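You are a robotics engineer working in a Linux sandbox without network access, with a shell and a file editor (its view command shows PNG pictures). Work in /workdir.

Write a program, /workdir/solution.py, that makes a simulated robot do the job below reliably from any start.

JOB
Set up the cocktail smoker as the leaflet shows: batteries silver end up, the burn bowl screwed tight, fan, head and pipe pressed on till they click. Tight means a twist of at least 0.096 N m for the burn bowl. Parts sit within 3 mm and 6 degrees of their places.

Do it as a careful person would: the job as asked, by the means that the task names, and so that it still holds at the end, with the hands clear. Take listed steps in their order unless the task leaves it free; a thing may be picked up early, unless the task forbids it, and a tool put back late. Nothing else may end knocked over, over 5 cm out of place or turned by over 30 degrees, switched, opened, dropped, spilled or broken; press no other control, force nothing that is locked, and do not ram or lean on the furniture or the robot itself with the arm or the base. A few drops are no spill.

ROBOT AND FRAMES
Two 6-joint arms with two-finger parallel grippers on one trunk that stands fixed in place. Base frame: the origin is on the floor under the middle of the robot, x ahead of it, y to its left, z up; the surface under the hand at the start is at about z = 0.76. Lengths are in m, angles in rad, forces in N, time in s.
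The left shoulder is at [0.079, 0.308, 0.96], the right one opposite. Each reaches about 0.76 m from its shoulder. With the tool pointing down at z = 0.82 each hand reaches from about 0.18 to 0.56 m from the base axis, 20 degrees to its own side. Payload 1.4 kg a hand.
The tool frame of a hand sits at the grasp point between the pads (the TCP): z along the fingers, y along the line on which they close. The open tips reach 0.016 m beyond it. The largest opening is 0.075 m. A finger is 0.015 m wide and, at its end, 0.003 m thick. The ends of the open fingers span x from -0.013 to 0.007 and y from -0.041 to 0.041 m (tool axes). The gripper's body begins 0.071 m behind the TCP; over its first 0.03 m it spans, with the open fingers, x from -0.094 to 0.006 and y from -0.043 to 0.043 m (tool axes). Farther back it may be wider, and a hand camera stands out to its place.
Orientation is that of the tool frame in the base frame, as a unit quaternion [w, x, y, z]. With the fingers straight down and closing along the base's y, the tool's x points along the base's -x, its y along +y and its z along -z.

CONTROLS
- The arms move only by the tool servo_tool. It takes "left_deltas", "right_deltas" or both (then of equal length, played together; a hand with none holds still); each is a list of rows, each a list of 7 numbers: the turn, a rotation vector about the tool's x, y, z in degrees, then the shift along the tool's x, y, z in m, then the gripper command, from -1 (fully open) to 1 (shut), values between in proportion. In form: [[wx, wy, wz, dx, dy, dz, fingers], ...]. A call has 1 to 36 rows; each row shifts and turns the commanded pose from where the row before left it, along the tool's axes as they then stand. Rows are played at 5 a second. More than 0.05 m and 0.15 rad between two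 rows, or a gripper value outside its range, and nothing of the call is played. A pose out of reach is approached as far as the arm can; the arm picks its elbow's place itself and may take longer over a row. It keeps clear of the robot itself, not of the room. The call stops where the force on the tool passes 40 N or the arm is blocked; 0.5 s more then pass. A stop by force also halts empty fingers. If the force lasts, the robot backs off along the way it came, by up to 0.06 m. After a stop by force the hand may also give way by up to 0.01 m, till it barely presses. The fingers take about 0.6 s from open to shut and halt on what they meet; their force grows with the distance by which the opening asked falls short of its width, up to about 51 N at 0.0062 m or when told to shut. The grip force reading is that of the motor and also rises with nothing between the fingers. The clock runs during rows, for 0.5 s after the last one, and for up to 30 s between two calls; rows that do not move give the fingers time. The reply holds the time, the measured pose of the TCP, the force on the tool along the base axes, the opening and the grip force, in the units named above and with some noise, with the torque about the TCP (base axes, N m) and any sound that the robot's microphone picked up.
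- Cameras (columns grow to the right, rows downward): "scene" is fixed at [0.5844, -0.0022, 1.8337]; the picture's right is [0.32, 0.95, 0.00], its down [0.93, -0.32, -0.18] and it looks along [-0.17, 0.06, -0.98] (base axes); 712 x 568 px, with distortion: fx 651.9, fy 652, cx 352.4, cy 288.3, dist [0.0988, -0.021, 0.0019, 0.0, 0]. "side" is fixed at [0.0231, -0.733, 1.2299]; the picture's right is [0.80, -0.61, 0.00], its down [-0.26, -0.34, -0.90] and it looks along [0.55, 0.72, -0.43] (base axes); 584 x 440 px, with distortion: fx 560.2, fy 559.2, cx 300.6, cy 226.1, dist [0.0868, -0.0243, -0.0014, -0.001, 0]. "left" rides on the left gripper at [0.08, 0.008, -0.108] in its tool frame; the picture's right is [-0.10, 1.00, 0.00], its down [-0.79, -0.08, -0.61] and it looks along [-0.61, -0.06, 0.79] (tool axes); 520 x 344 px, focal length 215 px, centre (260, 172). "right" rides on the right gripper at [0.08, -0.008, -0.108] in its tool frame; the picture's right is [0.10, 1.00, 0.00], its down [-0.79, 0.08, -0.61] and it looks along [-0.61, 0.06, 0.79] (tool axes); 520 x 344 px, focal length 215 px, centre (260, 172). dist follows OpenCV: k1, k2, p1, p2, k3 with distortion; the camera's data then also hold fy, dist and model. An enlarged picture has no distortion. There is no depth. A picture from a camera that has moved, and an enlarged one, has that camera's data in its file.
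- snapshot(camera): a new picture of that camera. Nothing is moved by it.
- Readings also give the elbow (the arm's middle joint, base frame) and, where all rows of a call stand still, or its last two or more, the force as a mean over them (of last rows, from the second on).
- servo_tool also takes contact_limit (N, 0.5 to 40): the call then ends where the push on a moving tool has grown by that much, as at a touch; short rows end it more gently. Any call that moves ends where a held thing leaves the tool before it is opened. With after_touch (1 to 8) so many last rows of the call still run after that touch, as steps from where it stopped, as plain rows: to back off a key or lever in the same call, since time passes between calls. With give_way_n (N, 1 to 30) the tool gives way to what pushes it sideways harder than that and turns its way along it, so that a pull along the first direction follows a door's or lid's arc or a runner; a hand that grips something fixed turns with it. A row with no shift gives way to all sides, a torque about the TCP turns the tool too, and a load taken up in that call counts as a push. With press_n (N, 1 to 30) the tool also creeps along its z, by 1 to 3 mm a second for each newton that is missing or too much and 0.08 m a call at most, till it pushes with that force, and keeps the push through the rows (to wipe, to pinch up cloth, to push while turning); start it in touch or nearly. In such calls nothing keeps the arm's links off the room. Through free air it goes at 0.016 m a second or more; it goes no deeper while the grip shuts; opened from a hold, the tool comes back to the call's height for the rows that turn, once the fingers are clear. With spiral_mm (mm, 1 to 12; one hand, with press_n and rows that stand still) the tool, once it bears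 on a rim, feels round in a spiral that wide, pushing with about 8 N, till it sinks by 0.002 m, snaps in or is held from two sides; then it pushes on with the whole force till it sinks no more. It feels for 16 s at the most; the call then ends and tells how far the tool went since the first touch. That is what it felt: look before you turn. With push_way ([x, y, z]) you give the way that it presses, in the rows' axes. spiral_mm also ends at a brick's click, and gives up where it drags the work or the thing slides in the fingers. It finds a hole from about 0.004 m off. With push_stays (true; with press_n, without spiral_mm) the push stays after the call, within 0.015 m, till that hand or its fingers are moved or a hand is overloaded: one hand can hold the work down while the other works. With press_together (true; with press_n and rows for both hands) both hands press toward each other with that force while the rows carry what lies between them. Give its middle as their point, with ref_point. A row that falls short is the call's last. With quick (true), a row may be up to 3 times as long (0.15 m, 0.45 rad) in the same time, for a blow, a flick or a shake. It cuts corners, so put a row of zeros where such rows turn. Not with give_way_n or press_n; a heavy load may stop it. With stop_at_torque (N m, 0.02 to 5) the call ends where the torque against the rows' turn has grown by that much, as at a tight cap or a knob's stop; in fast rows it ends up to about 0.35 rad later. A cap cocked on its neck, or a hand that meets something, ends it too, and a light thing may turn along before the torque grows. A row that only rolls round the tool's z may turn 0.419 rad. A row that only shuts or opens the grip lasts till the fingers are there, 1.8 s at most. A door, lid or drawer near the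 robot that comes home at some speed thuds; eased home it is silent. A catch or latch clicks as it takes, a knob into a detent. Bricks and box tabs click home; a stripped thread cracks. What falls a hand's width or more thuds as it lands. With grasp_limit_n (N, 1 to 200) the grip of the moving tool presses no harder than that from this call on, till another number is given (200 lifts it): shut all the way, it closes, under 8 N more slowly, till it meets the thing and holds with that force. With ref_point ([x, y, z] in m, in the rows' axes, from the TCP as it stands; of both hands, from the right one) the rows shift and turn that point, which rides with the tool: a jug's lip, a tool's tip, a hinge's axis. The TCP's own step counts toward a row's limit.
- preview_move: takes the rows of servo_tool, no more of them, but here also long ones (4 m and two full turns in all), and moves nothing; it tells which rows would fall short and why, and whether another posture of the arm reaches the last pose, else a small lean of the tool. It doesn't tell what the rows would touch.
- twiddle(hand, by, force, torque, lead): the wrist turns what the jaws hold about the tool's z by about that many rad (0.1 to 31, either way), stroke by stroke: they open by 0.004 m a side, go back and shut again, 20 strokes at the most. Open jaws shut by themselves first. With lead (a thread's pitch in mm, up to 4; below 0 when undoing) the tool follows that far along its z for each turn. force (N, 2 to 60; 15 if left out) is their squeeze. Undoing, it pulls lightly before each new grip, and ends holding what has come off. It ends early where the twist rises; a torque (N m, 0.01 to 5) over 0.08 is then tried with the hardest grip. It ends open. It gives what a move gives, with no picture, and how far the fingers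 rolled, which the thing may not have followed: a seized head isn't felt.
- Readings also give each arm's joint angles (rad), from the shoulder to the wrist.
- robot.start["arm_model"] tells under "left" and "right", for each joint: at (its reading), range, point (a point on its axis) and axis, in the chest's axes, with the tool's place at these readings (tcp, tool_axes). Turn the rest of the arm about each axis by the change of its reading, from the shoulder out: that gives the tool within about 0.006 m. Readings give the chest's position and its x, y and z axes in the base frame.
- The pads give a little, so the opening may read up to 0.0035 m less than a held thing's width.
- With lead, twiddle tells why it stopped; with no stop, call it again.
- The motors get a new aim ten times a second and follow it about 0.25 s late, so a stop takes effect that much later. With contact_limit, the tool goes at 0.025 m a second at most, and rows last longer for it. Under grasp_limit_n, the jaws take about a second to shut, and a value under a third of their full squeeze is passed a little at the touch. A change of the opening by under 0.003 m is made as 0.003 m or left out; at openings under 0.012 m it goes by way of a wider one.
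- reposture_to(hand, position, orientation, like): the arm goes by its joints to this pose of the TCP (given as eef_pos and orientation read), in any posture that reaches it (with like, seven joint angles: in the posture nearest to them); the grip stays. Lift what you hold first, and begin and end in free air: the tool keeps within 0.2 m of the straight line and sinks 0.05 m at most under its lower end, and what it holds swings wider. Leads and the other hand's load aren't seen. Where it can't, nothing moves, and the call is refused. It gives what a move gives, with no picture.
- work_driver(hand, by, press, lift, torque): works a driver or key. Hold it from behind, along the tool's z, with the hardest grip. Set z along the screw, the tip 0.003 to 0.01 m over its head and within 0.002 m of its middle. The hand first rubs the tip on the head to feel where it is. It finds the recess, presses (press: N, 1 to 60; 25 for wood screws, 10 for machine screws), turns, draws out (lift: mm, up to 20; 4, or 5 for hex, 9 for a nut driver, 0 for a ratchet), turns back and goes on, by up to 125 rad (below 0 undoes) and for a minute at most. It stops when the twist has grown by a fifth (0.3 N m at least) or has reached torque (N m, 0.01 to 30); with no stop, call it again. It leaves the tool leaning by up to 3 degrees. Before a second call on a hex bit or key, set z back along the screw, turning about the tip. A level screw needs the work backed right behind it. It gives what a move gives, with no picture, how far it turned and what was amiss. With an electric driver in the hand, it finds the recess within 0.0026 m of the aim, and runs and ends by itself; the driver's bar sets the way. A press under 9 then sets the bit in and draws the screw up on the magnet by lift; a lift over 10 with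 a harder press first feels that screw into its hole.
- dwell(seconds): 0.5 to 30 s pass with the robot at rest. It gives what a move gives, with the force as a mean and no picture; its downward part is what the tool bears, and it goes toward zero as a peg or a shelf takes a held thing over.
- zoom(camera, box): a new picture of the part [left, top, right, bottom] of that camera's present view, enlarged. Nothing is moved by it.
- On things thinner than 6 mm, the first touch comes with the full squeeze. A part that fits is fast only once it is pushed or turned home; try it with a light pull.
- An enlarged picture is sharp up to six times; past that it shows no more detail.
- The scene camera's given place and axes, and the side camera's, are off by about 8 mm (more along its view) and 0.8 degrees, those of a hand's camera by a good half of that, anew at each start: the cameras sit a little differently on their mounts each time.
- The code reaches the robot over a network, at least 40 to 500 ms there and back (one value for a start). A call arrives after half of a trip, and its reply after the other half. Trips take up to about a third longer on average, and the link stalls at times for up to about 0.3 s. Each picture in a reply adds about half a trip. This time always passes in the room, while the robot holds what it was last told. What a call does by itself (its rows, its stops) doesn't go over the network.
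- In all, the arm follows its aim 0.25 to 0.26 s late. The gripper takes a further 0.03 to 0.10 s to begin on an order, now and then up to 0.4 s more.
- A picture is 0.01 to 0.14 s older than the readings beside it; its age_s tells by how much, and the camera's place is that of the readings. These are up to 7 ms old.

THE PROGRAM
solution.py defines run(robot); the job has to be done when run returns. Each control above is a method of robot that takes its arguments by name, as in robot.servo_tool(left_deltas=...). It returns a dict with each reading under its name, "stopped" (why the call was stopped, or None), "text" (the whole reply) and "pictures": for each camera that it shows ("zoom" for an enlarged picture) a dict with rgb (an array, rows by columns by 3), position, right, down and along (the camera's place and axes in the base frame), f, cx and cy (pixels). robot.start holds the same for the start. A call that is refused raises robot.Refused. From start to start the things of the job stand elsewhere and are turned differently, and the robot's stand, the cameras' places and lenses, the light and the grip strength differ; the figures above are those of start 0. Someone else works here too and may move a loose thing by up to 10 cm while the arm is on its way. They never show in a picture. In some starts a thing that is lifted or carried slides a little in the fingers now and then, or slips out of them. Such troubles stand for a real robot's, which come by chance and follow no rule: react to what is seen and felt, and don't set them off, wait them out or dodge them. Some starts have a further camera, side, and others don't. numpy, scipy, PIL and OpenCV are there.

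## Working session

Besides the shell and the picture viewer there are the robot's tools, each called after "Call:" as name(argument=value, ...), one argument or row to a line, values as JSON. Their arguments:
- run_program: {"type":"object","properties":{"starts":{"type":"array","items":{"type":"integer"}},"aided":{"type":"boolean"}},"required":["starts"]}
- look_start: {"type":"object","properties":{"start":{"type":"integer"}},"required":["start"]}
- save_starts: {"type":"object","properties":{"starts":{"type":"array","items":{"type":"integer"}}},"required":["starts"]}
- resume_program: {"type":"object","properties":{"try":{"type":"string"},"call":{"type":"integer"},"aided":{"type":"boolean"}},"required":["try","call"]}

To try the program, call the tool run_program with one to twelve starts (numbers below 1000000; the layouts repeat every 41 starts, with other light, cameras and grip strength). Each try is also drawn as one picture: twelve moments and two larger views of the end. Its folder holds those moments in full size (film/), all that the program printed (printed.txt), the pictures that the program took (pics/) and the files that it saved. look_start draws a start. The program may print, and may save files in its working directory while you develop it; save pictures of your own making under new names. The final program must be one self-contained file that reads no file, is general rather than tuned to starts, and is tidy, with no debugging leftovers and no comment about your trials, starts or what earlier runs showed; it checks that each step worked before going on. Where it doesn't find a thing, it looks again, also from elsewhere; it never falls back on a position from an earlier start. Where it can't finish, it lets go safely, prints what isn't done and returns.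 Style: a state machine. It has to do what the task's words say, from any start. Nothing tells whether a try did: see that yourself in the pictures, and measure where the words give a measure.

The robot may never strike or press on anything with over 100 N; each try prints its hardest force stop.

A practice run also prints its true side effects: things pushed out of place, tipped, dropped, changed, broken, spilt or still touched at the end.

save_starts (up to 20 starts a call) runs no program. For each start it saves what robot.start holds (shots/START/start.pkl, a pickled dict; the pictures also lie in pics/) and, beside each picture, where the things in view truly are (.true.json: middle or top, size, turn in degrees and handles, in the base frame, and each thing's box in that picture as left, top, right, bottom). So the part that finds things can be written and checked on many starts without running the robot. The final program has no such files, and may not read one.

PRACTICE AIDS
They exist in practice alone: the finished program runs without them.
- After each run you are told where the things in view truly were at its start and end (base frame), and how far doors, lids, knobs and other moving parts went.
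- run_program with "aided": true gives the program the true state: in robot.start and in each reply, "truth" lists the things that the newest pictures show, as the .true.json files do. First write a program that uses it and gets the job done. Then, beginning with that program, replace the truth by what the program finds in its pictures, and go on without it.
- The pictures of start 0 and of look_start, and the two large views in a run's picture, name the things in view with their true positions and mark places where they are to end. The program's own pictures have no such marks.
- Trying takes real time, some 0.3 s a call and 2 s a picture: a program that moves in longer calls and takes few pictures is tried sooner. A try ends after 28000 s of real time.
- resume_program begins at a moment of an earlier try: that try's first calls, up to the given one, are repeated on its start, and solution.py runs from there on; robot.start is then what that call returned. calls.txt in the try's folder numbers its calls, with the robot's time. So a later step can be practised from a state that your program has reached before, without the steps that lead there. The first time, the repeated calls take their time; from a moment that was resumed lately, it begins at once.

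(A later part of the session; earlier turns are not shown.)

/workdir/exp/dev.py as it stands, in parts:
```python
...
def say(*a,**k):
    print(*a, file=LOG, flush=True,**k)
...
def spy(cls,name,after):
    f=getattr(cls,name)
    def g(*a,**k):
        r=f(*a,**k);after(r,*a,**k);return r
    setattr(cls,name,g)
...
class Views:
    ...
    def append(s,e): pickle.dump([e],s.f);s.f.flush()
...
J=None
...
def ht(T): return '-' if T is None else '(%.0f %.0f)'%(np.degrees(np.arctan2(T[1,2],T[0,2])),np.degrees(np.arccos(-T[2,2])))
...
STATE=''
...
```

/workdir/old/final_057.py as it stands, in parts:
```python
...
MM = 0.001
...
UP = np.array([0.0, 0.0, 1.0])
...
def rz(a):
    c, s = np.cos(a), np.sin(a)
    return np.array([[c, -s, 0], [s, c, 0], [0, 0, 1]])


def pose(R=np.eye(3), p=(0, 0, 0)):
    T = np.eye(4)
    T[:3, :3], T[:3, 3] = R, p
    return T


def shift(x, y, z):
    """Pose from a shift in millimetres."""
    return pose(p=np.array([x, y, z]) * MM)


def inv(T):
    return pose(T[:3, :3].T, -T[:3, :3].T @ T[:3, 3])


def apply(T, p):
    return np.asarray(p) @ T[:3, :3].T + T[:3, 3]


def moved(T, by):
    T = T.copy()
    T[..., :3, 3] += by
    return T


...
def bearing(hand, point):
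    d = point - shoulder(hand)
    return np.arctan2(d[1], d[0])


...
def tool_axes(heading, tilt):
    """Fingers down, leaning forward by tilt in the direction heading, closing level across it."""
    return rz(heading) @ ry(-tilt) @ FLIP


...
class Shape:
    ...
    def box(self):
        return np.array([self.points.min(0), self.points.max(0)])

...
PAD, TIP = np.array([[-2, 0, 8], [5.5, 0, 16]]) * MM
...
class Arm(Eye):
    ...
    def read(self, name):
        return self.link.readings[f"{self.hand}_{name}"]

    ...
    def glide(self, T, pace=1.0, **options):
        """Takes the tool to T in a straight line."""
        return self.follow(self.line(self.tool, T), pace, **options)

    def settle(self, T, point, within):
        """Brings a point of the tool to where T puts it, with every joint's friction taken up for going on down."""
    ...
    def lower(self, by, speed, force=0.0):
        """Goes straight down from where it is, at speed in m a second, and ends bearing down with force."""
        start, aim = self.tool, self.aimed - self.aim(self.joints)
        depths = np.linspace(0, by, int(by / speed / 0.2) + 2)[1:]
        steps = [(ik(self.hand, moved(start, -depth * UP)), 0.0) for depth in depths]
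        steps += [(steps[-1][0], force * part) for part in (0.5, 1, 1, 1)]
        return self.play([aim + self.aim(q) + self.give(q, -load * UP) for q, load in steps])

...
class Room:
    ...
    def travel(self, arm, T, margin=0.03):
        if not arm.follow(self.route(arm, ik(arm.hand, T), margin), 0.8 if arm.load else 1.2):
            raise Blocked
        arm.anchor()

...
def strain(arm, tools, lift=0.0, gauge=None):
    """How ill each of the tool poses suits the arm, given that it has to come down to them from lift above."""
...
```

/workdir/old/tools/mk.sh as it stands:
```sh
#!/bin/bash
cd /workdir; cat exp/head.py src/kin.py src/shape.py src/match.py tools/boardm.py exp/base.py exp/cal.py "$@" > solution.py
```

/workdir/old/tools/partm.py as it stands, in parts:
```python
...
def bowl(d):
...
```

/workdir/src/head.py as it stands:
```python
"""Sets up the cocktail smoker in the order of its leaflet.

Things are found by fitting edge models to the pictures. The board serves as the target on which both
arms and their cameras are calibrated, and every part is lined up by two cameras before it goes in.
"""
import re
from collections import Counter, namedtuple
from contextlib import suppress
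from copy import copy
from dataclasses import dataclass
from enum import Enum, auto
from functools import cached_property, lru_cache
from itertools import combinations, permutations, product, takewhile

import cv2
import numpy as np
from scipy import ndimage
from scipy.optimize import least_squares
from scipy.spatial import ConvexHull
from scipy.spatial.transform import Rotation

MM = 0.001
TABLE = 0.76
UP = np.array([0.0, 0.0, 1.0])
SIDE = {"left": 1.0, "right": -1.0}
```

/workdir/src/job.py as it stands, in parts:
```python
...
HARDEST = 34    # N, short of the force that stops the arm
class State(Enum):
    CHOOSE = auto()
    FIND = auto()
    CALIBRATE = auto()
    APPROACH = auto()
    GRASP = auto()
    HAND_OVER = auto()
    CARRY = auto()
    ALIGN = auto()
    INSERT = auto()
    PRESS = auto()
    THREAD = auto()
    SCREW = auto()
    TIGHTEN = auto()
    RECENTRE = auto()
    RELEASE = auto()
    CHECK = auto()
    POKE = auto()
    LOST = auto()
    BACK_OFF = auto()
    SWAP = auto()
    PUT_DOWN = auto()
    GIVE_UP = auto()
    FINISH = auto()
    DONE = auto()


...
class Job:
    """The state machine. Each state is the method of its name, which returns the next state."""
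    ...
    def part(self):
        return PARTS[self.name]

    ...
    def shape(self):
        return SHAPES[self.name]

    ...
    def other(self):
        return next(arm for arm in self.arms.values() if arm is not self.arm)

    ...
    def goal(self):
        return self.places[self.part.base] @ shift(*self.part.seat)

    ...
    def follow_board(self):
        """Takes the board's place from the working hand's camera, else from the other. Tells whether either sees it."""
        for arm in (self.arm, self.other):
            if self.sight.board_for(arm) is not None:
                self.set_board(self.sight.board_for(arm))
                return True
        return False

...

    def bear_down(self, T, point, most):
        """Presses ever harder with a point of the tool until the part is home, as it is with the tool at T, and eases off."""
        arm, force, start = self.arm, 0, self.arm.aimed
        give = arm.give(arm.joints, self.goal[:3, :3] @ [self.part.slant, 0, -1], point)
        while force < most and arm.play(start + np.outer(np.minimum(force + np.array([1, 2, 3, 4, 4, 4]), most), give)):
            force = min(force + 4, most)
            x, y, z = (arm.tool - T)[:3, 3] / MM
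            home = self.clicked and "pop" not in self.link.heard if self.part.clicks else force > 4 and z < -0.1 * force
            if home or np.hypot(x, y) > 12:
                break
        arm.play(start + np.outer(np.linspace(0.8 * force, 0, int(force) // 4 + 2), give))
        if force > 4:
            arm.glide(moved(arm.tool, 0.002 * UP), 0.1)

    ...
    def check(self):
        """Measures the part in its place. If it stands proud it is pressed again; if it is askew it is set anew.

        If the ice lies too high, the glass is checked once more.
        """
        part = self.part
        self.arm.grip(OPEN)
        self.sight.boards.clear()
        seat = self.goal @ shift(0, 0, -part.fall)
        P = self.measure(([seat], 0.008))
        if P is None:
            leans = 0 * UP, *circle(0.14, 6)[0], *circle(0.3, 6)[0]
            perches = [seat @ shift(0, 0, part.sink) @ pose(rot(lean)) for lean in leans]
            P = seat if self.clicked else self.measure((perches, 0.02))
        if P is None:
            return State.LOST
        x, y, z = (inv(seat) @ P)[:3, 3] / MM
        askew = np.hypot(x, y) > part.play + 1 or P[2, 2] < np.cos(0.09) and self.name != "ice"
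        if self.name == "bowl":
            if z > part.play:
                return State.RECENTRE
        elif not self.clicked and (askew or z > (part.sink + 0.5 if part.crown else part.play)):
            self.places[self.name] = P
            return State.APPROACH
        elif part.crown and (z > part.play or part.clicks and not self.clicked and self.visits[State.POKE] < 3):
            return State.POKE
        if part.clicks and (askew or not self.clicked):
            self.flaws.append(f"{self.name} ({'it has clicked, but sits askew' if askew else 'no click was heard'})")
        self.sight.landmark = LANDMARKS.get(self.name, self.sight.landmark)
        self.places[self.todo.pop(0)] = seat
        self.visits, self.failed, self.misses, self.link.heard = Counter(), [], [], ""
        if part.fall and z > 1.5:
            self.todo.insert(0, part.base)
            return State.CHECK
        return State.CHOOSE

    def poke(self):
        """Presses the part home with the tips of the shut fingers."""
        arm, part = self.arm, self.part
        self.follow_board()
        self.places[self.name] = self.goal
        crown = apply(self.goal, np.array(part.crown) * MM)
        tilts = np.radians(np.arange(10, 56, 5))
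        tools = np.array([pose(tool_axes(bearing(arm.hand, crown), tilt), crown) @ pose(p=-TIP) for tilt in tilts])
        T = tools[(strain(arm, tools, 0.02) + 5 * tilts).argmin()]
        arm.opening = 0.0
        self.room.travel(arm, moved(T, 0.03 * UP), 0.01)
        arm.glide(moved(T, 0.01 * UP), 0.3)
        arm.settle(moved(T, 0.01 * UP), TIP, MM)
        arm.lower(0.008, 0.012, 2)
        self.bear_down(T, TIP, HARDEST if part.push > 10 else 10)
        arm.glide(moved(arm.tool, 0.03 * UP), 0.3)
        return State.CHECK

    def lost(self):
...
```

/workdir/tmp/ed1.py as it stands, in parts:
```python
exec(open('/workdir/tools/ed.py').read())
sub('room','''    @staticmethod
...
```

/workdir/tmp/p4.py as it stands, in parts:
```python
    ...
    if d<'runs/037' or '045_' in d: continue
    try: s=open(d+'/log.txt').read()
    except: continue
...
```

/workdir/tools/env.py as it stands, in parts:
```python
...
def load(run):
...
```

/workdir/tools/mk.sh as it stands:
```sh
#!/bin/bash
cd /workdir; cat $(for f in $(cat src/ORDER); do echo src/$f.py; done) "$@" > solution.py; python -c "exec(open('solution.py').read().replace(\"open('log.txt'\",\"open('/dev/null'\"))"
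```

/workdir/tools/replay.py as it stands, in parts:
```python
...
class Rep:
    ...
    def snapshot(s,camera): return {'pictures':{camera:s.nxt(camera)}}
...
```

```bash
cd /workdir && cat > tmp/end057.py <<'E'
import numpy as np
N=['bat1','bat2','pellet','glass','ice','dome','fan','head','bowl','pipe']
nom=np.array([(62.6,10.2),(62.6,-10.2),(100,0),(-62,0),(-62,0),(-62,0),(94,0),(82,0),(100,0),(-2.7,0)])
E={30:[(539,53),(518,51),(533,15),(515,176),(519,178),(516,176),(532,21),(530,33),(532,15),(522,116)],
31:[(558,-84),(537,-82),(544,-121),(561,41),(562,41),(560,41),(544,-114),(546,-102),(544,-120),(554,-19)],
32:[(531,18),(511,18),(524,-19),(515,142),(516,143),(514,142),(522,-13),(522,-1),(523,-19),(518,82)],
33:[(527,-68),(508,-66),(515,-104),(526,58),(527,56),(525,57),(516,-98),(517,-86),(516,-104),(522,-3)],
34:[(549,-60),(529,-58),(535,-96),(552,66),(551,65),(551,66),(536,-90),(537,-78),(536,-95),(546,6)],
35:[(552,-5),(532,-6),(543,-43),(538,119),(539,120),(538,120),(543,-36),(543,-24),(543,-42),(540,60)],
36:[(557,-101),(537,-99),(544,-137),(559,24),(561,24),(559,24),(544,-131),(545,-119),(543,-137),(553,-35)],
37:[(525,-85),(506,-82),(512,-121),(528,41),(529,41),(528,40),(512,-114),(513,-102),(512,-120),(521,-19)],
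38:[(528,43),(508,41),(522,6),(505,167),(505,165),(506,167),(521,12),(520,24),(522,6),(512,107)],
39:[(545,-47),(525,-46),(533,-84),(543,78),(545,77),(544,78),(533,-78),(534,-66),(533,-84),(539,18)]}
print('   ',*[f'{n:>6}' for n in N],' ice-glass')
for s,p in E.items():
    p=np.array(p,float)@[1,1j];q=nom@[1,1j];k=[0,1,6,7,8,9]
    r=((p[k]-p[k].mean())*np.conj(q[k]-q[k].mean())).sum();r/=abs(r)
    d=abs((p-p[k].mean())/r+q[k].mean()-q)
    print(s,'',*[f'{v:6.1f}' for v in d],f'{abs(p[4]-p[3]):8.1f}')
E
python tmp/end057.py
for f in runs/05[0-6]*/log.txt runs/04[5-9]*/log.txt; do awk -v f=$f '/^== /{st=$2" "$3} st=="align [\047ice\047]"&&/locate ice/{a=$0} st=="check [\047glass\047]"&&/locate glass/{g=$0} st=="check [\047ice\047]"&&/locate ice/{split($0,c,"goal");split(a,b,"goal");split(g,h,"goal");sub(/.*\|/,"",c[2]);sub(/.*\|/,"",b[2]);sub(/.*\|/,"",h[2]);print f,"glass",h[2],"| held",b[2],"| end",$3,c[2]}' $f; done | sed 's/runs\///;s/\/log.txt//;s/ mm\] [0-9]//g'
```

```text
      bat1   bat2 pellet  glass    ice   dome    fan   head   bowl   pipe  ice-glass
30     0.4    0.3    0.8    1.0    3.7    0.1    0.5    0.5    0.3    0.9      4.5
31     0.3    0.4    0.8    1.0    2.0    0.1    0.5    0.5    0.3    0.9      1.0
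32     0.5    0.5    1.4    0.6    0.8    1.4    0.6    0.4    0.5    1.2      1.4
33     1.1    0.5    0.7    0.8    2.0    0.6    0.4    0.5    0.5    1.2      2.2
34     0.5    0.3    0.4    0.8    0.9    1.1    0.1    0.3    1.1    0.3      1.4
35     0.4    0.7    0.6    0.5    1.0    0.5    0.4    0.5    0.5    0.3      1.4
36     0.2    0.3    0.7    0.2    2.2    0.2    0.2    0.2    0.3    0.2      2.0
37     0.9    1.0    0.7    1.1    2.1    1.4    0.5    0.6    0.5    0.9      1.0
38     0.7    0.6    0.6    1.1    1.9    0.4    0.6    0.7    0.6    0.7      2.0
39     0.4    0.1    0.2    0.6    2.6    1.5    0.2    0.1    0.2    0.5      2.2
050_start102 glass  0.5 -0.4 -0.1 | held  0.4 0.8 7.5 | end 0.73  1.4 1.4 -38.6
051_start123 glass  -0.2 -0.7 -0.3 | held  -0.1 0.2 5.8 | end 0.72  -0.5 0.9 -39.0
051_start124 glass  -0.1 -0.6 -0.4 | held  0.1 -0.0 7.8 | end 0.70  -0.6 1.0 -39.1
051_start125 glass  -0.2 -0.1 -0.4 | held  -0.1 -0.2 5.6 | end 0.76  0.1 1.5 -39.1
051_start126 glass  -0.0 -0.3 -0.2 | held  0.3 1.5 6.7 | end 0.65  0.1 1.3 -38.6
051_start128 glass  0.1 -0.8 -0.4 | held  0.2 0.1 7.9 | end 0.72  0.6 0.5 -39.0
051_start130 glass  0.2 -0.5 -0.3 | held  -0.2 0.7 5.8 | end 0.76  -0.4 0.6 -38.9
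051_start133 glass  0.3 -0.8 -0.6 | held  -0.5 -0.1 6.9 | end 0.74  0.7 0.6 -39.1
051_start134 glass  -0.5 0.9 -0.1 | held  0.6 -0.9 7.2 | end 0.67  -4.0 3.0 -39.0
052_start127 glass  -0.1 -0.6 -0.3 | held  -0.2 -0.2 7.5 | end 0.68  0.5 0.8 -39.1
052_start129 glass  -0.3 -0.6 -0.3 | held  -0.3 -0.2 6.2 | end 0.74  0.2 0.4 -39.1
052_start131 glass  0.7 -0.1 -0.2 | held  -0.8 -0.1 8.1 | end 0.70  -0.7 -0.1 -39.3
052_start132 glass  -0.4 -0.5 -0.4 | held  0.4 -0.5 6.6 | end 0.78  -0.4 -2.3 -39.0
052_start135 glass  -0.3 -0.0 -0.1 | held  -0.6 0.5 5.8 | end 0.76  -1.0 1.2 -39.4
052_start136 glass  -0.1 -0.9 -0.2 | held  -0.2 0.3 7.2 | end 0.72  0.6 0.0 -38.7
052_start137 glass  0.2 -0.8 -0.2 | held  0.2 0.4 8.0 | end 0.72  0.9 4.3 -39.0
052_start138 glass  0.4 -0.9 -0.3 | held  -0.2 -0.1 7.0 | end 0.71  0.1 -0.2 -38.6
052_start139 glass  -0.4 -0.4 -0.3 | held  -0.1 -0.3 7.4 | end 0.73  0.6 -0.5 -38.8
052_start140 glass  -0.0 -0.7 -0.3 | held  -0.1 -0.3 5.3 | end 0.73  -1.1 0.8 -39.2
052_start141 glass  0.5 -0.1 -0.3 | held  -0.5 0.5 7.0 | end 0.73  2.8 -2.3 -39.3
052_start142 glass  -0.4 -0.5 -0.2 | held  0.1 0.5 6.9 | end 0.69  0.6 1.2 -38.8
056_start108 glass  -0.2 -0.4 -0.2 | held  0.1 0.3 8.4 | end 0.69  -0.1 -0.6 -39.0
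056_start138 glass  -0.1 -0.7 -0.2 | held  0.4 0.1 7.3 | end 0.68  0.8 4.1 -38.6
056_start143 glass  0.2 -0.7 -0.2 | held  -0.3 0.2 7.5 | end 0.73  4.2 0.1 -38.9
056_start144 glass  -0.2 -0.5 -0.1 | held  -0.7 -0.3 6.7 | end 0.67  1.1 -0.5 -38.8
056_start145 glass  -0.2 -0.5 -0.4 | held  0.7 0.2 8.1 | end 0.73  1.2 0.8 -38.8
056_start146 glass  -0.4 -0.2 -0.2 | held  1.5 -0.5 7.5 | end 0.69  1.2 1.6 -38.8
056_start147 glass  -0.1 -0.5 -0.3 | held  -0.3 -0.2 5.7 | end 0.70  -0.8 0.4 -39.0
056_start148 glass  -0.4 -0.3 -0.3 | held  0.3 0.3 8.0 | end 0.73  -0.3 0.1 -38.9
056_start149 glass  -0.4 -0.1 -0.1 | held  -1.0 -0.0 7.4 | end 0.71  -1.5 -1.9 -39.1
056_start150 glass  -0.1 -0.6 -0.2 | held  0.9 -0.3 5.8 | end 0.69  2.0 0.0 -38.9
056_start151 glass  0.0 -1.3 -0.2 | held  0.3 0.0 6.8 | end 0.73  -0.7 0.1 -38.9
056_start152 glass  -0.3 -0.5 -0.3 | held  -0.7 -0.1 6.6 | end 0.71  -0.8 1.1 -38.8
045_start61 glass  0.3 -0.5 -0.3 | held  -0.1 0.1 7.5 | end 0.72  1.7 -0.6 -38.9
045_start62 glass  -0.4 0.8 0.0 | held  -0.1 -0.8 7.7 | end 0.64  -6.7 1.0 -39.3
045_start64 glass  -0.4 -0.6 -0.2 | held  -0.3 0.1 7.3 | end 0.71  -0.2 1.2 -39.2
049_start103 glass  0.3 -0.6 -0.4 | held  0.2 -0.4 5.9 | end 0.73  1.4 -0.7 -39.1
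049_start104 glass  -0.5 -0.5 -0.2 | held  0.4 0.1 7.1 | end 0.70  0.9 1.3 -39.1
049_start105 glass  -0.1 -0.7 -0.2 | held  -0.5 -0.5 6.0 | end 0.71  -1.1 -1.0 -39.1
049_start106 glass  0.6 -0.8 -0.4 | held  -0.7 0.5 7.8 | end 0.69  0.1 1.7 -39.0
049_start107 glass  0.1 -0.6 -0.3 | held  0.6 0.9 8.1 | end 0.75  -0.2 -0.7 -39.2
049_start65 glass  -0.0 -0.7 -0.3 | held  -0.4 -0.1 6.2 | end 0.68  -0.7 0.3 -38.7
049_start66 glass  0.3 -0.6 -0.1 | held  -0.0 -0.8 7.2 | end 0.67  0.5 1.1 -38.8
049_start67 glass  0.0 -0.5 -0.3 | held  -0.2 0.1 5.7 | end 0.76  0.4 1.1 -39.0
049_start68 glass  -0.1 -0.7 -0.4 | held  0.4 -0.6 7.2 | end 0.70  0.4 -1.6 -38.9
049_start69 glass  -0.0 -0.7 -0.3 | held  0.5 -0.4 6.9 | end 0.75  0.8 0.9 -38.9
049_start70 glass  0.3 -0.5 -0.2 | held  -0.3 -0.9 7.0 | end 0.75  0.4 1.3 -38.9
```

```bash
cd /workdir && cp -r src old/src_057 && cat tools/ed.py
python - <<'E'
exec(open('tools/ed.py').read())
import inspect
f='src/job.py'
s=open(f).read()
def rep(a,b):
    global s
    assert s.count(a)==1,(s.count(a),a)
    s=s.replace(a,b)
rep("    POKE = auto()\n","    POKE = auto()\n    ROLL = auto()\n")
rep('''    def bear_down(self, T, point, most):''','''    def touch(self, point, over):
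        """Sets the tips of the shut fingers lightly on a point, aiming from so far over it. Gives the tool pose for that."""
        arm, tilts = self.arm, np.radians(np.arange(10, 56, 5))
        tools = np.array([pose(tool_axes(bearing(arm.hand, point), tilt), point) @ pose(p=-TIP) for tilt in tilts])
        T = tools[(strain(arm, tools, 0.02) + 5 * tilts).argmin()]
        arm.opening = 0.0
        self.room.travel(arm, moved(T, (over + 0.02) * UP), 0.01)
        arm.glide(moved(T, over * UP), 0.3)
        arm.settle(moved(T, over * UP), TIP, MM)
        arm.lower(over - 0.002, 0.012, 2)
        return T

    def bear_down(self, T, point, most):''')
rep('''        crown = apply(self.goal, np.array(part.crown) * MM)
        tilts = np.radians(np.arange(10, 56, 5))
        tools = np.array([pose(tool_axes(bearing(arm.hand, crown), tilt), crown) @ pose(p=-TIP) for tilt in tilts])
        T = tools[(strain(arm, tools, 0.02) + 5 * tilts).argmin()]
        arm.opening = 0.0
        self.room.travel(arm, moved(T, 0.03 * UP), 0.01)
        arm.glide(moved(T, 0.01 * UP), 0.3)
        arm.settle(moved(T, 0.01 * UP), TIP, MM)
        arm.lower(0.008, 0.012, 2)
        self.bear_down(T, TIP, HARDEST if part.push > 10 else 10)
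        arm.glide(moved(arm.tool, 0.03 * UP), 0.3)
        return State.CHECK
''','''        T = self.touch(apply(self.goal, np.array(part.crown) * MM), 0.01)
        self.bear_down(T, TIP, HARDEST if part.push > 10 else 10)
        arm.glide(moved(arm.tool, 0.03 * UP), 0.3)
        return State.CHECK

    def roll(self):
        """Rolls the ice to the middle of the glass under the tips of the shut fingers, which go twice as far as it does."""
        arm, off = self.arm, inv(self.goal) @ self.places[self.name]
        self.follow_board()
        self.places[self.name] = P = self.goal @ off
        self.touch(apply(P, self.shape.box[1] * UP), 0.02)
        arm.glide(moved(arm.tool, (self.goal - P)[:3, 3] * [2, 2, 0]), 0.03, force=1.5)
        arm.glide(moved(arm.tool, 0.004 * UP), 0.03)
        arm.glide(moved(arm.tool, 0.04 * UP), 0.25)
        return State.CHECK
''')
rep('''        If the ice lies too high, the glass is checked once more.
''','''        If the ice lies aside it is rolled, and if it lies too high the glass is checked once more.
''')
rep('''        x, y, z = (inv(seat) @ P)[:3, 3] / MM
        askew = np.hypot(x, y) > part.play + 1 or P[2, 2] < np.cos(0.09) and self.name != "ice"
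''','''        if self.name == "ice":
            P = moved(seat, apply(P, self.shape.middle) - apply(seat, self.shape.middle))
        x, y, z = (inv(seat) @ P)[:3, 3] / MM
        aside = np.hypot(x, y)
        askew = aside > part.play + 1 or P[2, 2] < np.cos(0.09)
''')
rep('''            return State.POKE
        if part.clicks''','''            return State.POKE
        elif part.fall and aside > 1.8 and z <= 1.5 and self.visits[State.ROLL] < 5:
            self.places[self.name] = P
            return State.ROLL
        if part.fall and aside > 3:
            self.flaws.append(f"{self.name} (it lies off the middle)")
        if part.clicks''')
open(f,'w').write(s)
E
cat > exp/icetruth.py <<'E'

def ice_truth(j,tag):
    r=j.link.robot.snapshot(camera=j.other.hand)
    t={x['name']:np.array(x['centre'][:2]) for x in r.get('truth') or [] if 'centre' in x}
    R=j.places['board'][:2,:2].T
    if 'ice ball' in t and 'rocks glass' in t: say('  TRUE',tag,'ice-glass',R@(t['ice ball']-t['rocks glass'])*1e3,'glass',t['rocks glass']*1e3,'board',t.get('smoker board',np.zeros(2))*1e3)
    else: say('  TRUE',tag,{k:v*1e3 for k,v in t.items() if k in('ice ball','rocks glass')})
E
cat > exp/roll.py <<'E'

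ONLY=['glass','ice']
_check=Job.check
TRIALS=[0]
def check(j):
    if j.name!='ice': return _check(j)
    todo=list(j.todo)
    st=_check(j)
    ice_truth(j,st.name)
    if st is State.CHOOSE and TRIALS[0]<3:
        j.todo=todo
        a=TRIALS[0]*2.1+j.places['board'][1,3]*300
        TRIALS[0]+=1
        want=4.0*rz(a)[:,0]
        say('  DISPLACE by',want)
        arm=j.arm;j.follow_board()
        P=j.goal@shift(0,0,-j.part.fall)
        j.touch(apply(P,j.shape.box[1]*UP),0.02)
        arm.glide(moved(arm.tool,2*MM*j.goal[:3,:3]@want),0.03,force=1.5)
        arm.glide(moved(arm.tool,0.004*UP),0.03)
        arm.glide(moved(arm.tool,0.04*UP),0.25)
        ice_truth(j,'at once')
        return State.CHECK
    return st
Job.check=check
def on_tip(r,a,aims,**k):
    if J and J.todo==['ice'] and STATE in('roll','check') and a.opening==0:
        say('    tip',apply(inv(J.goal@shift(0,0,1)),apply(a.tool,TIP))*1e3,'F',np.array(a.read('force')),ht(a.tool))
spy(Arm,'play',on_tip)
E
tools/mk.sh exp/dev.py exp/icetruth.py exp/roll.py && awk 'length>130' src/job.py; python - <<'E'
import json,glob
f=sorted(glob.glob('/workdir/shots/*/pics/*.true.json')+glob.glob('/workdir/shots/*/*.true.json'))[0]
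d=json.load(open(f));print(str(d)[:700])
E
```

```text
def sub(f,a,b,n=1):
    f='/workdir/src/'+f+'.py' if '/' not in f else f
    s=open(f).read();assert s.count(a)>=1,(f,a);open(f,'w').write(s.replace(a,b) if n==0 else s.replace(a,b,n))
def cut(f,a,b,new):
    f='/workdir/src/'+f+'.py' if '/' not in f else f
    s=open(f).read();i=s.index(a);j=s.index(b,i+1) if b else len(s);open(f,'w').write(s[:i]+new+s[j:])
{'time_s': 0.0, 'things': [{'name': 'battery', 'centre': [0.517, -0.176, 0.799], 'size': [0.014, 0.014, 0.05], 'yaw': -90.0, 'tilt': 0, 'foot_top_z': [0.774, 0.824], 'box': [0, 222, 14, 237]}, {'name': 'battery', 'centre': [0.516, -0.228, 0.799], 'size': [0.014, 0.014, 0.05], 'yaw': -90.0, 'tilt': 0, 'foot_top_z': [0.774, 0.824]}, {'name': 'oak pellet', 'centre': [0.516, -0.28, 0.789], 'size': [0.015, 0.015, 0.03], 'yaw': -90.0, 'tilt': 0, 'foot_top_z': [0.774, 0.804]}, {'name': 'rocks glass', 'centre': [0.466, 0.255, 0.792], 'size': [0.058, 0.058, 0.064], 'yaw': -93.0, 'tilt': 0, 'foot_top_z': [0.76, 0.824], 'box': [178, 175, 190, 189]}, {'name': 'ice ball', 'centre': [0.486, 0.369, 0.783],
```

```bash
cd /workdir && sed -i "s/ONLY=\['glass','ice'\]/ONLY=['glass','ice','dome']/; s/    if j.name!='ice': return _check(j)/    if j.name=='dome': ice_truth(j,'after dome')\n    if j.name!='ice': return _check(j)/" exp/roll.py && tools/mk.sh exp/dev.py exp/icetruth.py exp/roll.py && head -9 exp/roll.py && grep -rn "truth" exp/*.py | grep -v "dev.py\|icetruth\|roll.py" | head -5
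```

```text
ONLY=['glass','ice','dome']
_check=Job.check
TRIALS=[0]
def check(j):
    if j.name=='dome': ice_truth(j,'after dome')
    if j.name!='ice': return _check(j)
    todo=list(j.todo)
    st=_check(j)
exp/e20.py:2:def bowl_truth(j):
exp/e20.py:4:    t=[x for x in r.get('truth',[]) if x['name']=='burn bowl']
exp/e20.py:20:    say('truth',bowl_truth(self))
exp/e20.py:30:        say('truth',bowl_truth(self))
exp/e21.py:4:    return [(x['name'][-5:],x['centre'],x['yaw'],x.get('tilt')) for x in r.get('truth',[]) if x['name'] in names]
```

Call:
run_program(
  starts=[30,134,137,138,143,62,141,149],
  aided=true,
)

```text
start 30: the program ran to its end; ended at 515 s after 354 calls; force stops 0; side effects: none; picture: runs/058_start30/film.png
truly, at the start (base frame, m): battery middle [0.524, -0.068, 0.799], turned -82.0 degrees; battery middle [0.531, -0.119, 0.799], turned -82.0 degrees; oak pellet middle [0.538, -0.171, 0.789], turned -82.0 degrees; rocks glass middle [0.36, 0.307, 0.792], turned -95.0 degrees; ice ball middle [0.43, 0.348, 0.783], turned -86.0 degrees; smoke dome middle [0.539, 0.42, 0.825], turned -109.0 degrees; fan wheel middle [0.453, -0.089, 0.767], turned -104.0 degrees; smoker head middle [0.404, -0.197, 0.782], turned -88.0 degrees; burn bowl middle [0.395, -0.299, 0.773], turned -84.0 degrees; smoke pipe middle [0.709, -0.202, 0.815], turned 111.0 degrees; saucer middle [0.304, -0.765, 0.93], turned -174.0 degrees; smoker board middle [0.523, 0.115, 0.806], turned -84.0 degrees; top left island unit drawer middle [0.058, -0.72, 0.783], slid to 0.0 (shut 0.0, open 0.475); ice mould middle [0.43, 0.348, 0.765], turned -86.0 degrees; parts holder middle [0.531, -0.119, 0.774], turned -82.0 degrees; hibiscus bottle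 middle [0.601, -0.609, 0.793], turned 9.0 degrees
truly, at the end (base frame, m): battery middle [0.524, -0.068, 0.799], turned -82.0 degrees; battery middle [0.531, -0.119, 0.799], turned -82.0 degrees; oak pellet middle [0.538, -0.171, 0.789], turned -82.0 degrees; rocks glass middle [0.515, 0.177, 0.812], turned -108.0 degrees; ice ball middle [0.516, 0.175, 0.81], turned -111.0 degrees; smoke dome middle [0.515, 0.176, 0.845], turned -123.0 degrees; fan wheel middle [0.453, -0.089, 0.767], turned -104.0 degrees; smoker head middle [0.404, -0.197, 0.782], turned -88.0 degrees; burn bowl middle [0.395, -0.299, 0.773], turned -84.0 degrees; smoke pipe middle [0.709, -0.202, 0.815], turned 111.0 degrees; saucer middle [0.304, -0.765, 0.93], turned -174.0 degrees; shot glass middle [0.122, -0.796, 0.95], turned -174.0 degrees; ice mould middle [0.43, 0.348, 0.765], turned -86.0 degrees; top left island unit drawer middle [0.058, -0.72, 0.783], slid to 0.0 (shut 0.0, open 0.475)
truly, parts that move: top left island unit drawer slides from 0 (shut) to 475 (open) mm: 0 at the start, 0 to 0 on the way, 0 at the end
The smoker is set up.

start 134: the program ran to its end; ended at 486 s after 427 calls; force stops 0; side effects: none; picture: runs/058_start134/film.png
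truly, at the start (base frame, m): battery middle [0.498, -0.197, 0.799], turned -85.0 degrees; battery middle [0.503, -0.249, 0.799], turned -85.0 degrees; oak pellet middle [0.507, -0.3, 0.789], turned -85.0 degrees; rocks glass middle [0.4, 0.227, 0.792], turned -105.0 degrees; ice ball middle [0.483, 0.261, 0.783], turned -110.0 degrees; smoke dome middle [0.62, 0.326, 0.825], turned -109.0 degrees; fan wheel middle [0.364, -0.112, 0.767], turned -121.0 degrees; smoker head middle [0.386, -0.298, 0.782], turned -87.0 degrees; burn bowl middle [0.439, -0.376, 0.773], turned -100.0 degrees; smoke pipe middle [0.616, -0.338, 0.815], turned 77.0 degrees; parts holder middle [0.503, -0.249, 0.774], turned -85.0 degrees; smoker board middle [0.531, 0.011, 0.806], turned -94.0 degrees; parts holder middle [0.616, -0.339, 0.791], turned -103.0 degrees; ice mould middle [0.483, 0.261, 0.765], turned -110.0 degrees; leaflet middle [0.691, -0.007, 0.905], turned -94.0 degrees
truly, at the end (base frame, m): battery middle [0.498, -0.197, 0.799], turned -85.0 degrees; battery middle [0.503, -0.249, 0.799], turned -85.0 degrees; oak pellet middle [0.507, -0.3, 0.789], turned -85.0 degrees; rocks glass middle [0.535, 0.073, 0.812], turned -130.0 degrees; ice ball middle [0.536, 0.073, 0.81], turned -122.0 degrees; smoke dome middle [0.534, 0.073, 0.845], turned -133.0 degrees; fan wheel middle [0.364, -0.112, 0.767], turned -121.0 degrees; smoker head middle [0.386, -0.298, 0.782], turned -87.0 degrees; burn bowl middle [0.439, -0.376, 0.773], turned -100.0 degrees; smoke pipe middle [0.616, -0.338, 0.815], turned 77.0 degrees; saucer middle [0.158, -0.815, 0.93], turned 176.0 degrees
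The smoker is set up.

start 137: the program ran to its end; ended at 811 s after 555 calls; force stops 0; side effects: none; picture: runs/058_start137/film.png
truly, at the start (base frame, m): battery middle [0.525, -0.215, 0.799], turned -94.0 degrees; battery middle [0.522, -0.267, 0.799], turned -94.0 degrees; oak pellet middle [0.518, -0.319, 0.789], turned -94.0 degrees; rocks glass middle [0.418, 0.211, 0.792], turned -120.0 degrees; ice ball middle [0.438, 0.337, 0.783], turned -66.0 degrees; smoke dome middle [0.573, 0.257, 0.825], turned -95.0 degrees; fan wheel middle [0.372, -0.063, 0.767], turned -95.0 degrees; smoker head middle [0.422, -0.287, 0.782], turned -113.0 degrees; burn bowl middle [0.413, -0.377, 0.773], turned -110.0 degrees; smoke pipe middle [0.638, -0.295, 0.815], turned 100.0 degrees; smoker board middle [0.553, 0.034, 0.806], turned -91.0 degrees; shot glass middle [0.041, -0.818, 0.95], turned 179.0 degrees; ice mould middle [0.438, 0.337, 0.765], turned -66.0 degrees; top left island unit drawer middle [-0.013, -0.735, 0.783], slid to 0.0 (shut 0.0, open 0.475); hibiscus bottle middle [0.539, -0.693, 0.793], turned 2.0 degrees; parts holder middle [0.522, -0.267, 0.774], turned -94.0 degrees
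truly, at the end (base frame, m): battery middle [0.525, -0.215, 0.799], turned -94.0 degrees; battery middle [0.522, -0.267, 0.799], turned -94.0 degrees; oak pellet middle [0.518, -0.319, 0.789], turned -94.0 degrees; rocks glass middle [0.553, 0.096, 0.812], turned -137.0 degrees; ice ball middle [0.55, 0.097, 0.81], turned -105.0 degrees; smoke dome middle [0.553, 0.096, 0.845], turned -114.0 degrees; fan wheel middle [0.372, -0.063, 0.767], turned -95.0 degrees; smoker head middle [0.422, -0.287, 0.782], turned -113.0 degrees; burn bowl middle [0.413, -0.377, 0.773], turned -110.0 degrees; smoke pipe middle [0.638, -0.295, 0.815], turned 100.0 degrees; saucer middle [0.226, -0.811, 0.93], turned 179.0 degrees; ice mould middle [0.438, 0.337, 0.765], turned -66.0 degrees; shot glass middle [0.041, -0.818, 0.95], turned 179.0 degrees
truly, parts that move: top left island unit drawer slides from 0 (shut) to 475 (open) mm: 0 at the start, 0 to 0 on the way, 0 at the end
Not done: ice (it lies off the middle), ice (it lies off the middle), ice (it lies off the middle)

start 138: the program ran to its end; ended at 430 s after 342 calls; force stops 0; side effects: none; picture: runs/058_start138/film.png
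truly, at the start (base frame, m): battery middle [0.507, -0.185, 0.799], turned -77.0 degrees; battery middle [0.518, -0.235, 0.799], turned -77.0 degrees; oak pellet middle [0.53, -0.286, 0.789], turned -77.0 degrees; rocks glass middle [0.522, 0.201, 0.792], turned -100.0 degrees; ice ball middle [0.438, 0.371, 0.783], turned -80.0 degrees; smoke dome middle [0.681, 0.311, 0.825], turned -64.0 degrees; fan wheel middle [0.384, -0.09, 0.767], turned -82.0 degrees; smoker head middle [0.362, -0.288, 0.782], turned -126.0 degrees; burn bowl middle [0.351, -0.375, 0.773], turned -115.0 degrees; smoke pipe middle [0.691, -0.336, 0.815], turned 96.0 degrees; parts holder middle [0.518, -0.235, 0.774], turned -77.0 degrees; smoker board middle [0.518, 0.015, 0.806], turned -94.0 degrees; parts holder middle [0.691, -0.337, 0.791], turned -84.0 degrees; leaflet middle [0.681, -0.005, 0.905], turned -95.0 degrees; ice mould middle [0.438, 0.371, 0.765], turned -80.0 degrees
truly, at the end (base frame, m): battery middle [0.507, -0.185, 0.799], turned -77.0 degrees; battery middle [0.518, -0.235, 0.799], turned -77.0 degrees; oak pellet middle [0.53, -0.286, 0.789], turned -77.0 degrees; rocks glass middle [0.522, 0.076, 0.812], turned -126.0 degrees; ice ball middle [0.522, 0.076, 0.81], turned -116.0 degrees; smoke dome middle [0.523, 0.078, 0.845], turned -93.0 degrees; fan wheel middle [0.384, -0.09, 0.767], turned -82.0 degrees; smoker head middle [0.362, -0.288, 0.782], turned -126.0 degrees; burn bowl middle [0.351, -0.375, 0.773], turned -115.0 degrees; smoke pipe middle [0.691, -0.336, 0.815], turned 96.0 degrees; ice mould middle [0.438, 0.371, 0.765], turned -80.0 degrees; saucer middle [0.144, -0.811, 0.93], turned 176.0 degrees
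The smoker is set up.

start 143: the program ran to its end; ended at 688 s after 513 calls; force stops 0; side effects: none; picture: runs/058_start143/film.png
truly, at the start (base frame, m): battery middle [0.548, -0.221, 0.799], turned -91.0 degrees; battery middle [0.547, -0.273, 0.799], turned -91.0 degrees; oak pellet middle [0.546, -0.325, 0.789], turned -91.0 degrees; rocks glass middle [0.536, 0.226, 0.792], turned -123.0 degrees; ice ball middle [0.406, 0.202, 0.783], turned -67.0 degrees; smoke dome middle [0.673, 0.308, 0.825], turned -90.0 degrees; fan wheel middle [0.4, -0.2, 0.767], turned -110.0 degrees; smoker head middle [0.38, -0.308, 0.782], turned -108.0 degrees; burn bowl middle [0.46, -0.387, 0.773], turned -131.0 degrees; smoke pipe middle [0.648, -0.357, 0.815], turned 98.0 degrees; ice mould middle [0.406, 0.202, 0.765], turned -67.0 degrees; smoker board middle [0.547, -0.006, 0.806], turned -95.0 degrees; parts holder middle [0.547, -0.273, 0.774], turned -91.0 degrees
truly, at the end (base frame, m): battery middle [0.548, -0.221, 0.799], turned -91.0 degrees; battery middle [0.547, -0.273, 0.799], turned -91.0 degrees; oak pellet middle [0.546, -0.325, 0.789], turned -91.0 degrees; rocks glass middle [0.552, 0.056, 0.812], turned -148.0 degrees; ice ball middle [0.549, 0.058, 0.81], turned -80.0 degrees; smoke dome middle [0.552, 0.057, 0.845], turned -114.0 degrees; fan wheel middle [0.4, -0.2, 0.767], turned -110.0 degrees; smoker head middle [0.38, -0.308, 0.782], turned -108.0 degrees; burn bowl middle [0.46, -0.387, 0.773], turned -131.0 degrees; smoke pipe middle [0.648, -0.357, 0.815], turned 98.0 degrees; saucer middle [0.161, -0.826, 0.93], turned 175.0 degrees; ice mould middle [0.406, 0.202, 0.765], turned -67.0 degrees
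Not done: ice (it lies off the middle), ice (it lies off the middle)

start 62: the program ran to its end; ended at 542 s after 345 calls; force stops 0; side effects: none; picture: runs/058_start62/film.png
truly, at the start (base frame, m): battery middle [0.52, -0.195, 0.799], turned -74.0 degrees; battery middle [0.534, -0.245, 0.799], turned -74.0 degrees; oak pellet middle [0.548, -0.295, 0.789], turned -74.0 degrees; rocks glass middle [0.388, 0.165, 0.792], turned -119.0 degrees; ice ball middle [0.411, 0.332, 0.783], turned -55.0 degrees; smoke dome middle [0.639, 0.389, 0.825], turned -93.0 degrees; fan wheel middle [0.369, -0.131, 0.767], turned -84.0 degrees; smoker head middle [0.435, -0.226, 0.782], turned -68.0 degrees; burn bowl middle [0.452, -0.332, 0.773], turned -92.0 degrees; smoke pipe middle [0.636, -0.249, 0.815], turned 84.0 degrees; parts holder middle [0.534, -0.245, 0.774], turned -74.0 degrees; smoker board middle [0.53, 0.079, 0.806], turned -86.0 degrees; ice mould middle [0.411, 0.332, 0.765], turned -55.0 degrees; parts holder middle [0.636, -0.25, 0.791], turned -96.0 degrees
truly, at the end (base frame, m): battery middle [0.52, -0.195, 0.799], turned -74.0 degrees; battery middle [0.534, -0.245, 0.799], turned -74.0 degrees; oak pellet middle [0.548, -0.295, 0.789], turned -74.0 degrees; rocks glass middle [0.526, 0.141, 0.812], turned -119.0 degrees; ice ball middle [0.527, 0.142, 0.81], turned -79.0 degrees; smoke dome middle [0.525, 0.141, 0.845], turned -119.0 degrees; fan wheel middle [0.369, -0.131, 0.767], turned -84.0 degrees; smoker head middle [0.435, -0.226, 0.782], turned -68.0 degrees; burn bowl middle [0.452, -0.332, 0.773], turned -92.0 degrees; smoke pipe middle [0.636, -0.249, 0.815], turned 84.0 degrees; saucer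 middle [0.274, -0.79, 0.93], turned -176.0 degrees; ice mould middle [0.411, 0.332, 0.765], turned -55.0 degrees; shot glass middle [0.09, -0.813, 0.95], turned -176.0 degrees; top left island unit drawer middle [0.03, -0.734, 0.783], slid to 0.0 (shut 0.0, open 0.475)
truly, parts that move: top left island unit drawer slides from 0 (shut) to 475 (open) mm: 0 at the start, 0 to 0 on the way, 0 at the end
The smoker is set up.

start 141: the program ran to its end; ended at 542 s after 355 calls; force stops 0; side effects: none; picture: runs/058_start141/film.png
truly, at the start (base frame, m): battery middle [0.528, -0.202, 0.799], turned -91.0 degrees; battery middle [0.527, -0.254, 0.799], turned -91.0 degrees; oak pellet middle [0.526, -0.306, 0.789], turned -91.0 degrees; rocks glass middle [0.425, 0.272, 0.792], turned -69.0 degrees; ice ball middle [0.538, 0.237, 0.783], turned -54.0 degrees; smoke dome middle [0.584, 0.362, 0.825], turned -83.0 degrees; fan wheel middle [0.451, -0.134, 0.767], turned -103.0 degrees; smoker head middle [0.438, -0.286, 0.782], turned -120.0 degrees; burn bowl middle [0.352, -0.275, 0.773], turned -99.0 degrees; smoke pipe middle [0.627, -0.298, 0.815], turned 80.0 degrees; parts holder middle [0.527, -0.254, 0.774], turned -91.0 degrees; smoker board middle [0.521, 0.042, 0.806], turned -89.0 degrees; parts holder middle [0.627, -0.298, 0.791], turned -100.0 degrees; ice mould middle [0.538, 0.237, 0.765], turned -54.0 degrees; leaflet middle [0.699, 0.048, 0.905], turned -88.0 degrees
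truly, at the end (base frame, m): battery middle [0.528, -0.202, 0.799], turned -91.0 degrees; battery middle [0.527, -0.254, 0.799], turned -91.0 degrees; oak pellet middle [0.526, -0.306, 0.789], turned -91.0 degrees; rocks glass middle [0.52, 0.105, 0.812], turned -88.0 degrees; ice ball middle [0.52, 0.104, 0.81], turned -58.0 degrees; smoke dome middle [0.519, 0.105, 0.845], turned -100.0 degrees; fan wheel middle [0.451, -0.134, 0.767], turned -103.0 degrees; smoker head middle [0.438, -0.286, 0.782], turned -120.0 degrees; burn bowl middle [0.352, -0.275, 0.773], turned -99.0 degrees; smoke pipe middle [0.627, -0.298, 0.815], turned 80.0 degrees; saucer middle [0.225, -0.814, 0.93], turned -179.0 degrees; shot glass middle [0.04, -0.828, 0.95], turned -179.0 degrees
The smoker is set up.

start 149: the program ran to its end; ended at 445 s after 350 calls; force stops 0; side effects: none; picture: runs/058_start149/film.png
truly, at the start (base frame, m): battery middle [0.531, -0.145, 0.799], turned -67.0 degrees; battery middle [0.552, -0.193, 0.799], turned -67.0 degrees; oak pellet middle [0.572, -0.241, 0.789], turned -67.0 degrees; rocks glass middle [0.512, 0.274, 0.792], turned -91.0 degrees; ice ball middle [0.398, 0.276, 0.783], turned -102.0 degrees; smoke dome middle [0.548, 0.404, 0.825], turned -106.0 degrees; fan wheel middle [0.354, -0.046, 0.767], turned -84.0 degrees; smoker head middle [0.425, -0.244, 0.782], turned -86.0 degrees; burn bowl middle [0.426, -0.339, 0.773], turned -58.0 degrees; smoke pipe middle [0.688, -0.252, 0.815], turned 96.0 degrees; smoker board middle [0.522, 0.078, 0.806], turned -86.0 degrees; ice mould middle [0.398, 0.276, 0.765], turned -102.0 degrees; parts holder middle [0.552, -0.193, 0.774], turned -67.0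 degrees; leaflet middle [0.697, 0.091, 0.905], turned -86.0 degrees; parts holder middle [0.688, -0.253, 0.791], turned -84.0 degrees
truly, at the end (base frame, m): battery middle [0.531, -0.145, 0.799], turned -67.0 degrees; battery middle [0.552, -0.193, 0.799], turned -67.0 degrees; oak pellet middle [0.572, -0.241, 0.789], turned -67.0 degrees; rocks glass middle [0.517, 0.139, 0.812], turned -109.0 degrees; ice ball middle [0.517, 0.14, 0.81], turned -106.0 degrees; smoke dome middle [0.517, 0.14, 0.845], turned -122.0 degrees; fan wheel middle [0.354, -0.046, 0.767], turned -84.0 degrees; smoker head middle [0.425, -0.244, 0.782], turned -86.0 degrees; burn bowl middle [0.426, -0.339, 0.773], turned -58.0 degrees; smoke pipe middle [0.688, -0.252, 0.815], turned 96.0 degrees; saucer middle [0.271, -0.794, 0.93], turned -176.0 degrees; ice mould middle [0.398, 0.276, 0.765], turned -102.0 degrees; shot glass middle [0.087, -0.817, 0.95], turned -176.0 degrees
The smoker is set up.
```

```bash
cd /workdir && cat > tmp/rl.sh <<'E'
for r in "$@"; do echo "#### $r"; sed -n "/== check \['ice'\]/,\$p" runs/$r/log.txt | grep -E "TRUE|DISPLACE|tip|locate ice|== roll|!!" | sed -E 's/locate ice ([0-9.]+ [0-9]+) moved.*goal.*\|/seen \1/; s/ glass \[.*//; s/ real.*//' ; done
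E
bash tmp/rl.sh 058_start30 058_start134 | cut -c1-110; bash tmp/rl.sh 058_start137 | head -90 | cut -c1-110
```

```text
#### 058_start30
  seen 0.65 96 -1.7 1.4 -39.1 mm] 2
  TRUE ROLL ice-glass [0.11 0.99]
== roll ['ice'] t 269.8
  seen 0.75 96 1.5 0.6 -38.9 mm] 2
  TRUE CHOOSE ice-glass [2.1  0.76]
  DISPLACE by [-3.99  0.31  0.  ]
  TRUE at once ice-glass [-0.88  1.11]
  seen 0.70 96 -1.7 0.4 -39.0 mm] 2
  TRUE CHOOSE ice-glass [-0.88  1.11]
  DISPLACE by [ 2.27 -3.3   0.  ]
  TRUE at once ice-glass [ 0.63 -3.1 ]
  seen 0.67 96 -0.2 -4.1 -39.2 mm] 2
  TRUE ROLL ice-glass [ 0.63 -3.1 ]
== roll ['ice'] t 345.6
  seen 0.71 96 0.6 -0.3 -38.8 mm] 2
  TRUE CHOOSE ice-glass [ 1.99 -0.23]
  DISPLACE by [1.88 3.53 0.  ]
  TRUE at once ice-glass [3.22 1.63]
  seen 0.74 96 2.2 1.5 -38.9 mm] 2
  TRUE ROLL ice-glass [3.22 1.63]
== roll ['ice'] t 393.0
  seen 0.74 96 1.3 0.3 -38.9 mm] 2
  TRUE CHOOSE ice-glass [2.1  0.76]
  TRUE after dome ice-glass [2.1  0.76]
#### 058_start134
  seen 0.74 96 -1.6 1.4 -39.0 mm] 2
  TRUE ROLL ice-glass [-1.07  0.93]
== roll ['ice'] t 220.6
  seen 0.70 96 -0.5 1.6 -38.7 mm] 2
  TRUE CHOOSE ice-glass [-0.13  2.  ]
  DISPLACE by [-2.73  2.92  0.  ]
  TRUE at once ice-glass [-2.27  3.85]
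  seen 0.75 96 -2.9 3.6 -39.0 mm] 2
  TRUE ROLL ice-glass [-2.27  3.85]
== roll ['ice'] t 269.6
  seen 0.73 96 0.6 0.4 -38.8 mm] 2
  TRUE CHOOSE ice-glass [0.93 1.06]
  DISPLACE by [-0.41 -3.98  0.  ]
  TRUE at once ice-glass [-0.93 -1.07]
  seen 0.77 96 -0.2 -1.9 -38.9 mm] 2
  TRUE ROLL ice-glass [-0.93 -1.07]
== roll ['ice'] t 311.4
  seen 0.73 96 -0.5 2.5 -38.7 mm] 2
  TRUE ROLL ice-glass [-0.21  2.99]
== roll ['ice'] t 332.6
  seen 0.71 96 0.3 1.2 -38.7 mm] 2
  TRUE CHOOSE ice-glass [0.93 1.06]
  DISPLACE by [3.52 1.89 0.  ]
  TRUE at once ice-glass [-2.78 -3.2 ]
  seen 0.73 96 -3.2 -3.7 -39.2 mm] 2
  TRUE ROLL ice-glass [-2.78 -3.2 ]
== roll ['ice'] t 387.4
  seen 0.72 96 0.1 0.8 -39.1 mm] 2
  TRUE CHOOSE ice-glass [-0.07  1.  ]
  TRUE after dome ice-glass [-0.06  1.  ]
#### 058_start137
  seen 0.75 96 -0.9 -0.5 -39.2 mm] 2
  TRUE CHOOSE ice-glass [-1.01 -0.99]
  DISPLACE by [1.4  3.75 0.  ]
  TRUE at once ice-glass [1.04 2.99]
  seen 0.69 96 0.5 3.2 -39.1 mm] 2
  TRUE ROLL ice-glass [1.04 2.99]
== roll ['ice'] t 296.2
  seen 0.73 96 -0.9 -4.1 -39.0 mm] 2
  TRUE ROLL ice-glass [-1.06 -3.98]
== roll ['ice'] t 320.1
  seen 0.75 96 -1.6 -4.4 -39.1 mm] 2
  TRUE ROLL ice-glass [-2.05 -3.98]
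== roll ['ice'] t 344.4
  seen 0.72 96 -1.0 -4.3 -39.1 mm] 2
  TRUE ROLL ice-glass [-1.06 -3.98]
== roll ['ice'] t 372.0
  seen 0.76 96 -1.1 -4.9 -39.1 mm] 2
  TRUE ROLL ice-glass [-1.07 -3.98]
== roll ['ice'] t 396.7
  seen 0.71 96 -0.7 -4.3 -38.9 mm] 2
  TRUE CHOOSE ice-glass [-1.06 -3.98]
  DISPLACE by [-3.03 -2.62  0.  ]
  TRUE at once ice-glass [-2.06 -3.97]
  seen 0.73 96 -2.1 -4.4 -39.3 mm] 2
  TRUE ROLL ice-glass [-2.06 -3.97]
== roll ['ice'] t 446.2
  seen 0.74 96 -1.2 -4.9 -39.2 mm] 2
  TRUE ROLL ice-glass [-1.07 -3.98]
== roll ['ice'] t 471.1
  seen 0.75 96 -1.1 -4.5 -39.0 mm] 2
  TRUE ROLL ice-glass [-1.05 -3.99]
== roll ['ice'] t 501.5
  seen 0.77 96 -1.1 -5.1 -39.0 mm] 2
  TRUE ROLL ice-glass [-1.07 -3.98]
== roll ['ice'] t 526.0
  seen 0.72 96 -1.4 -4.4 -39.1 mm] 2
  TRUE ROLL ice-glass [-1.06 -3.98]
== roll ['ice'] t 550.6
  seen 0.74 96 -1.7 -4.6 -39.2 mm] 2
  TRUE CHOOSE ice-glass [-1.06 -3.98]
  DISPLACE by [ 3.83 -1.15  0.  ]
  TRUE at once ice-glass [-3.05 -2.95]
  seen 0.74 96 -3.5 -3.2 -39.2 mm] 2
  TRUE ROLL ice-glass [-3.05 -2.95]
== roll ['ice'] t 599.1
  seen 0.73 96 -1.3 -5.2 -39.1 mm] 2
  TRUE ROLL ice-glass [-1.04 -2.99]
== roll ['ice'] t 629.9
  seen 0.73 96 -1.3 -5.3 -39.1 mm] 2
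  TRUE ROLL ice-glass [-1.04 -2.99]
== roll ['ice'] t 657.8
  seen 0.72 96 -1.4 -4.3 -39.1 mm] 2
  TRUE ROLL ice-glass [-1.04 -2.98]
== roll ['ice'] t 682.0
  seen 0.73 96 -1.7 -4.9 -39.2 mm] 2
  TRUE ROLL ice-glass [-1.06 -3.98]
== roll ['ice'] t 706.2
  seen 0.75 96 -1.0 -4.6 -39.1 mm] 2
  TRUE CHOOSE ice-glass [-1.05 -2.98]
  TRUE after dome ice-glass [-1.05 -2.98]
```

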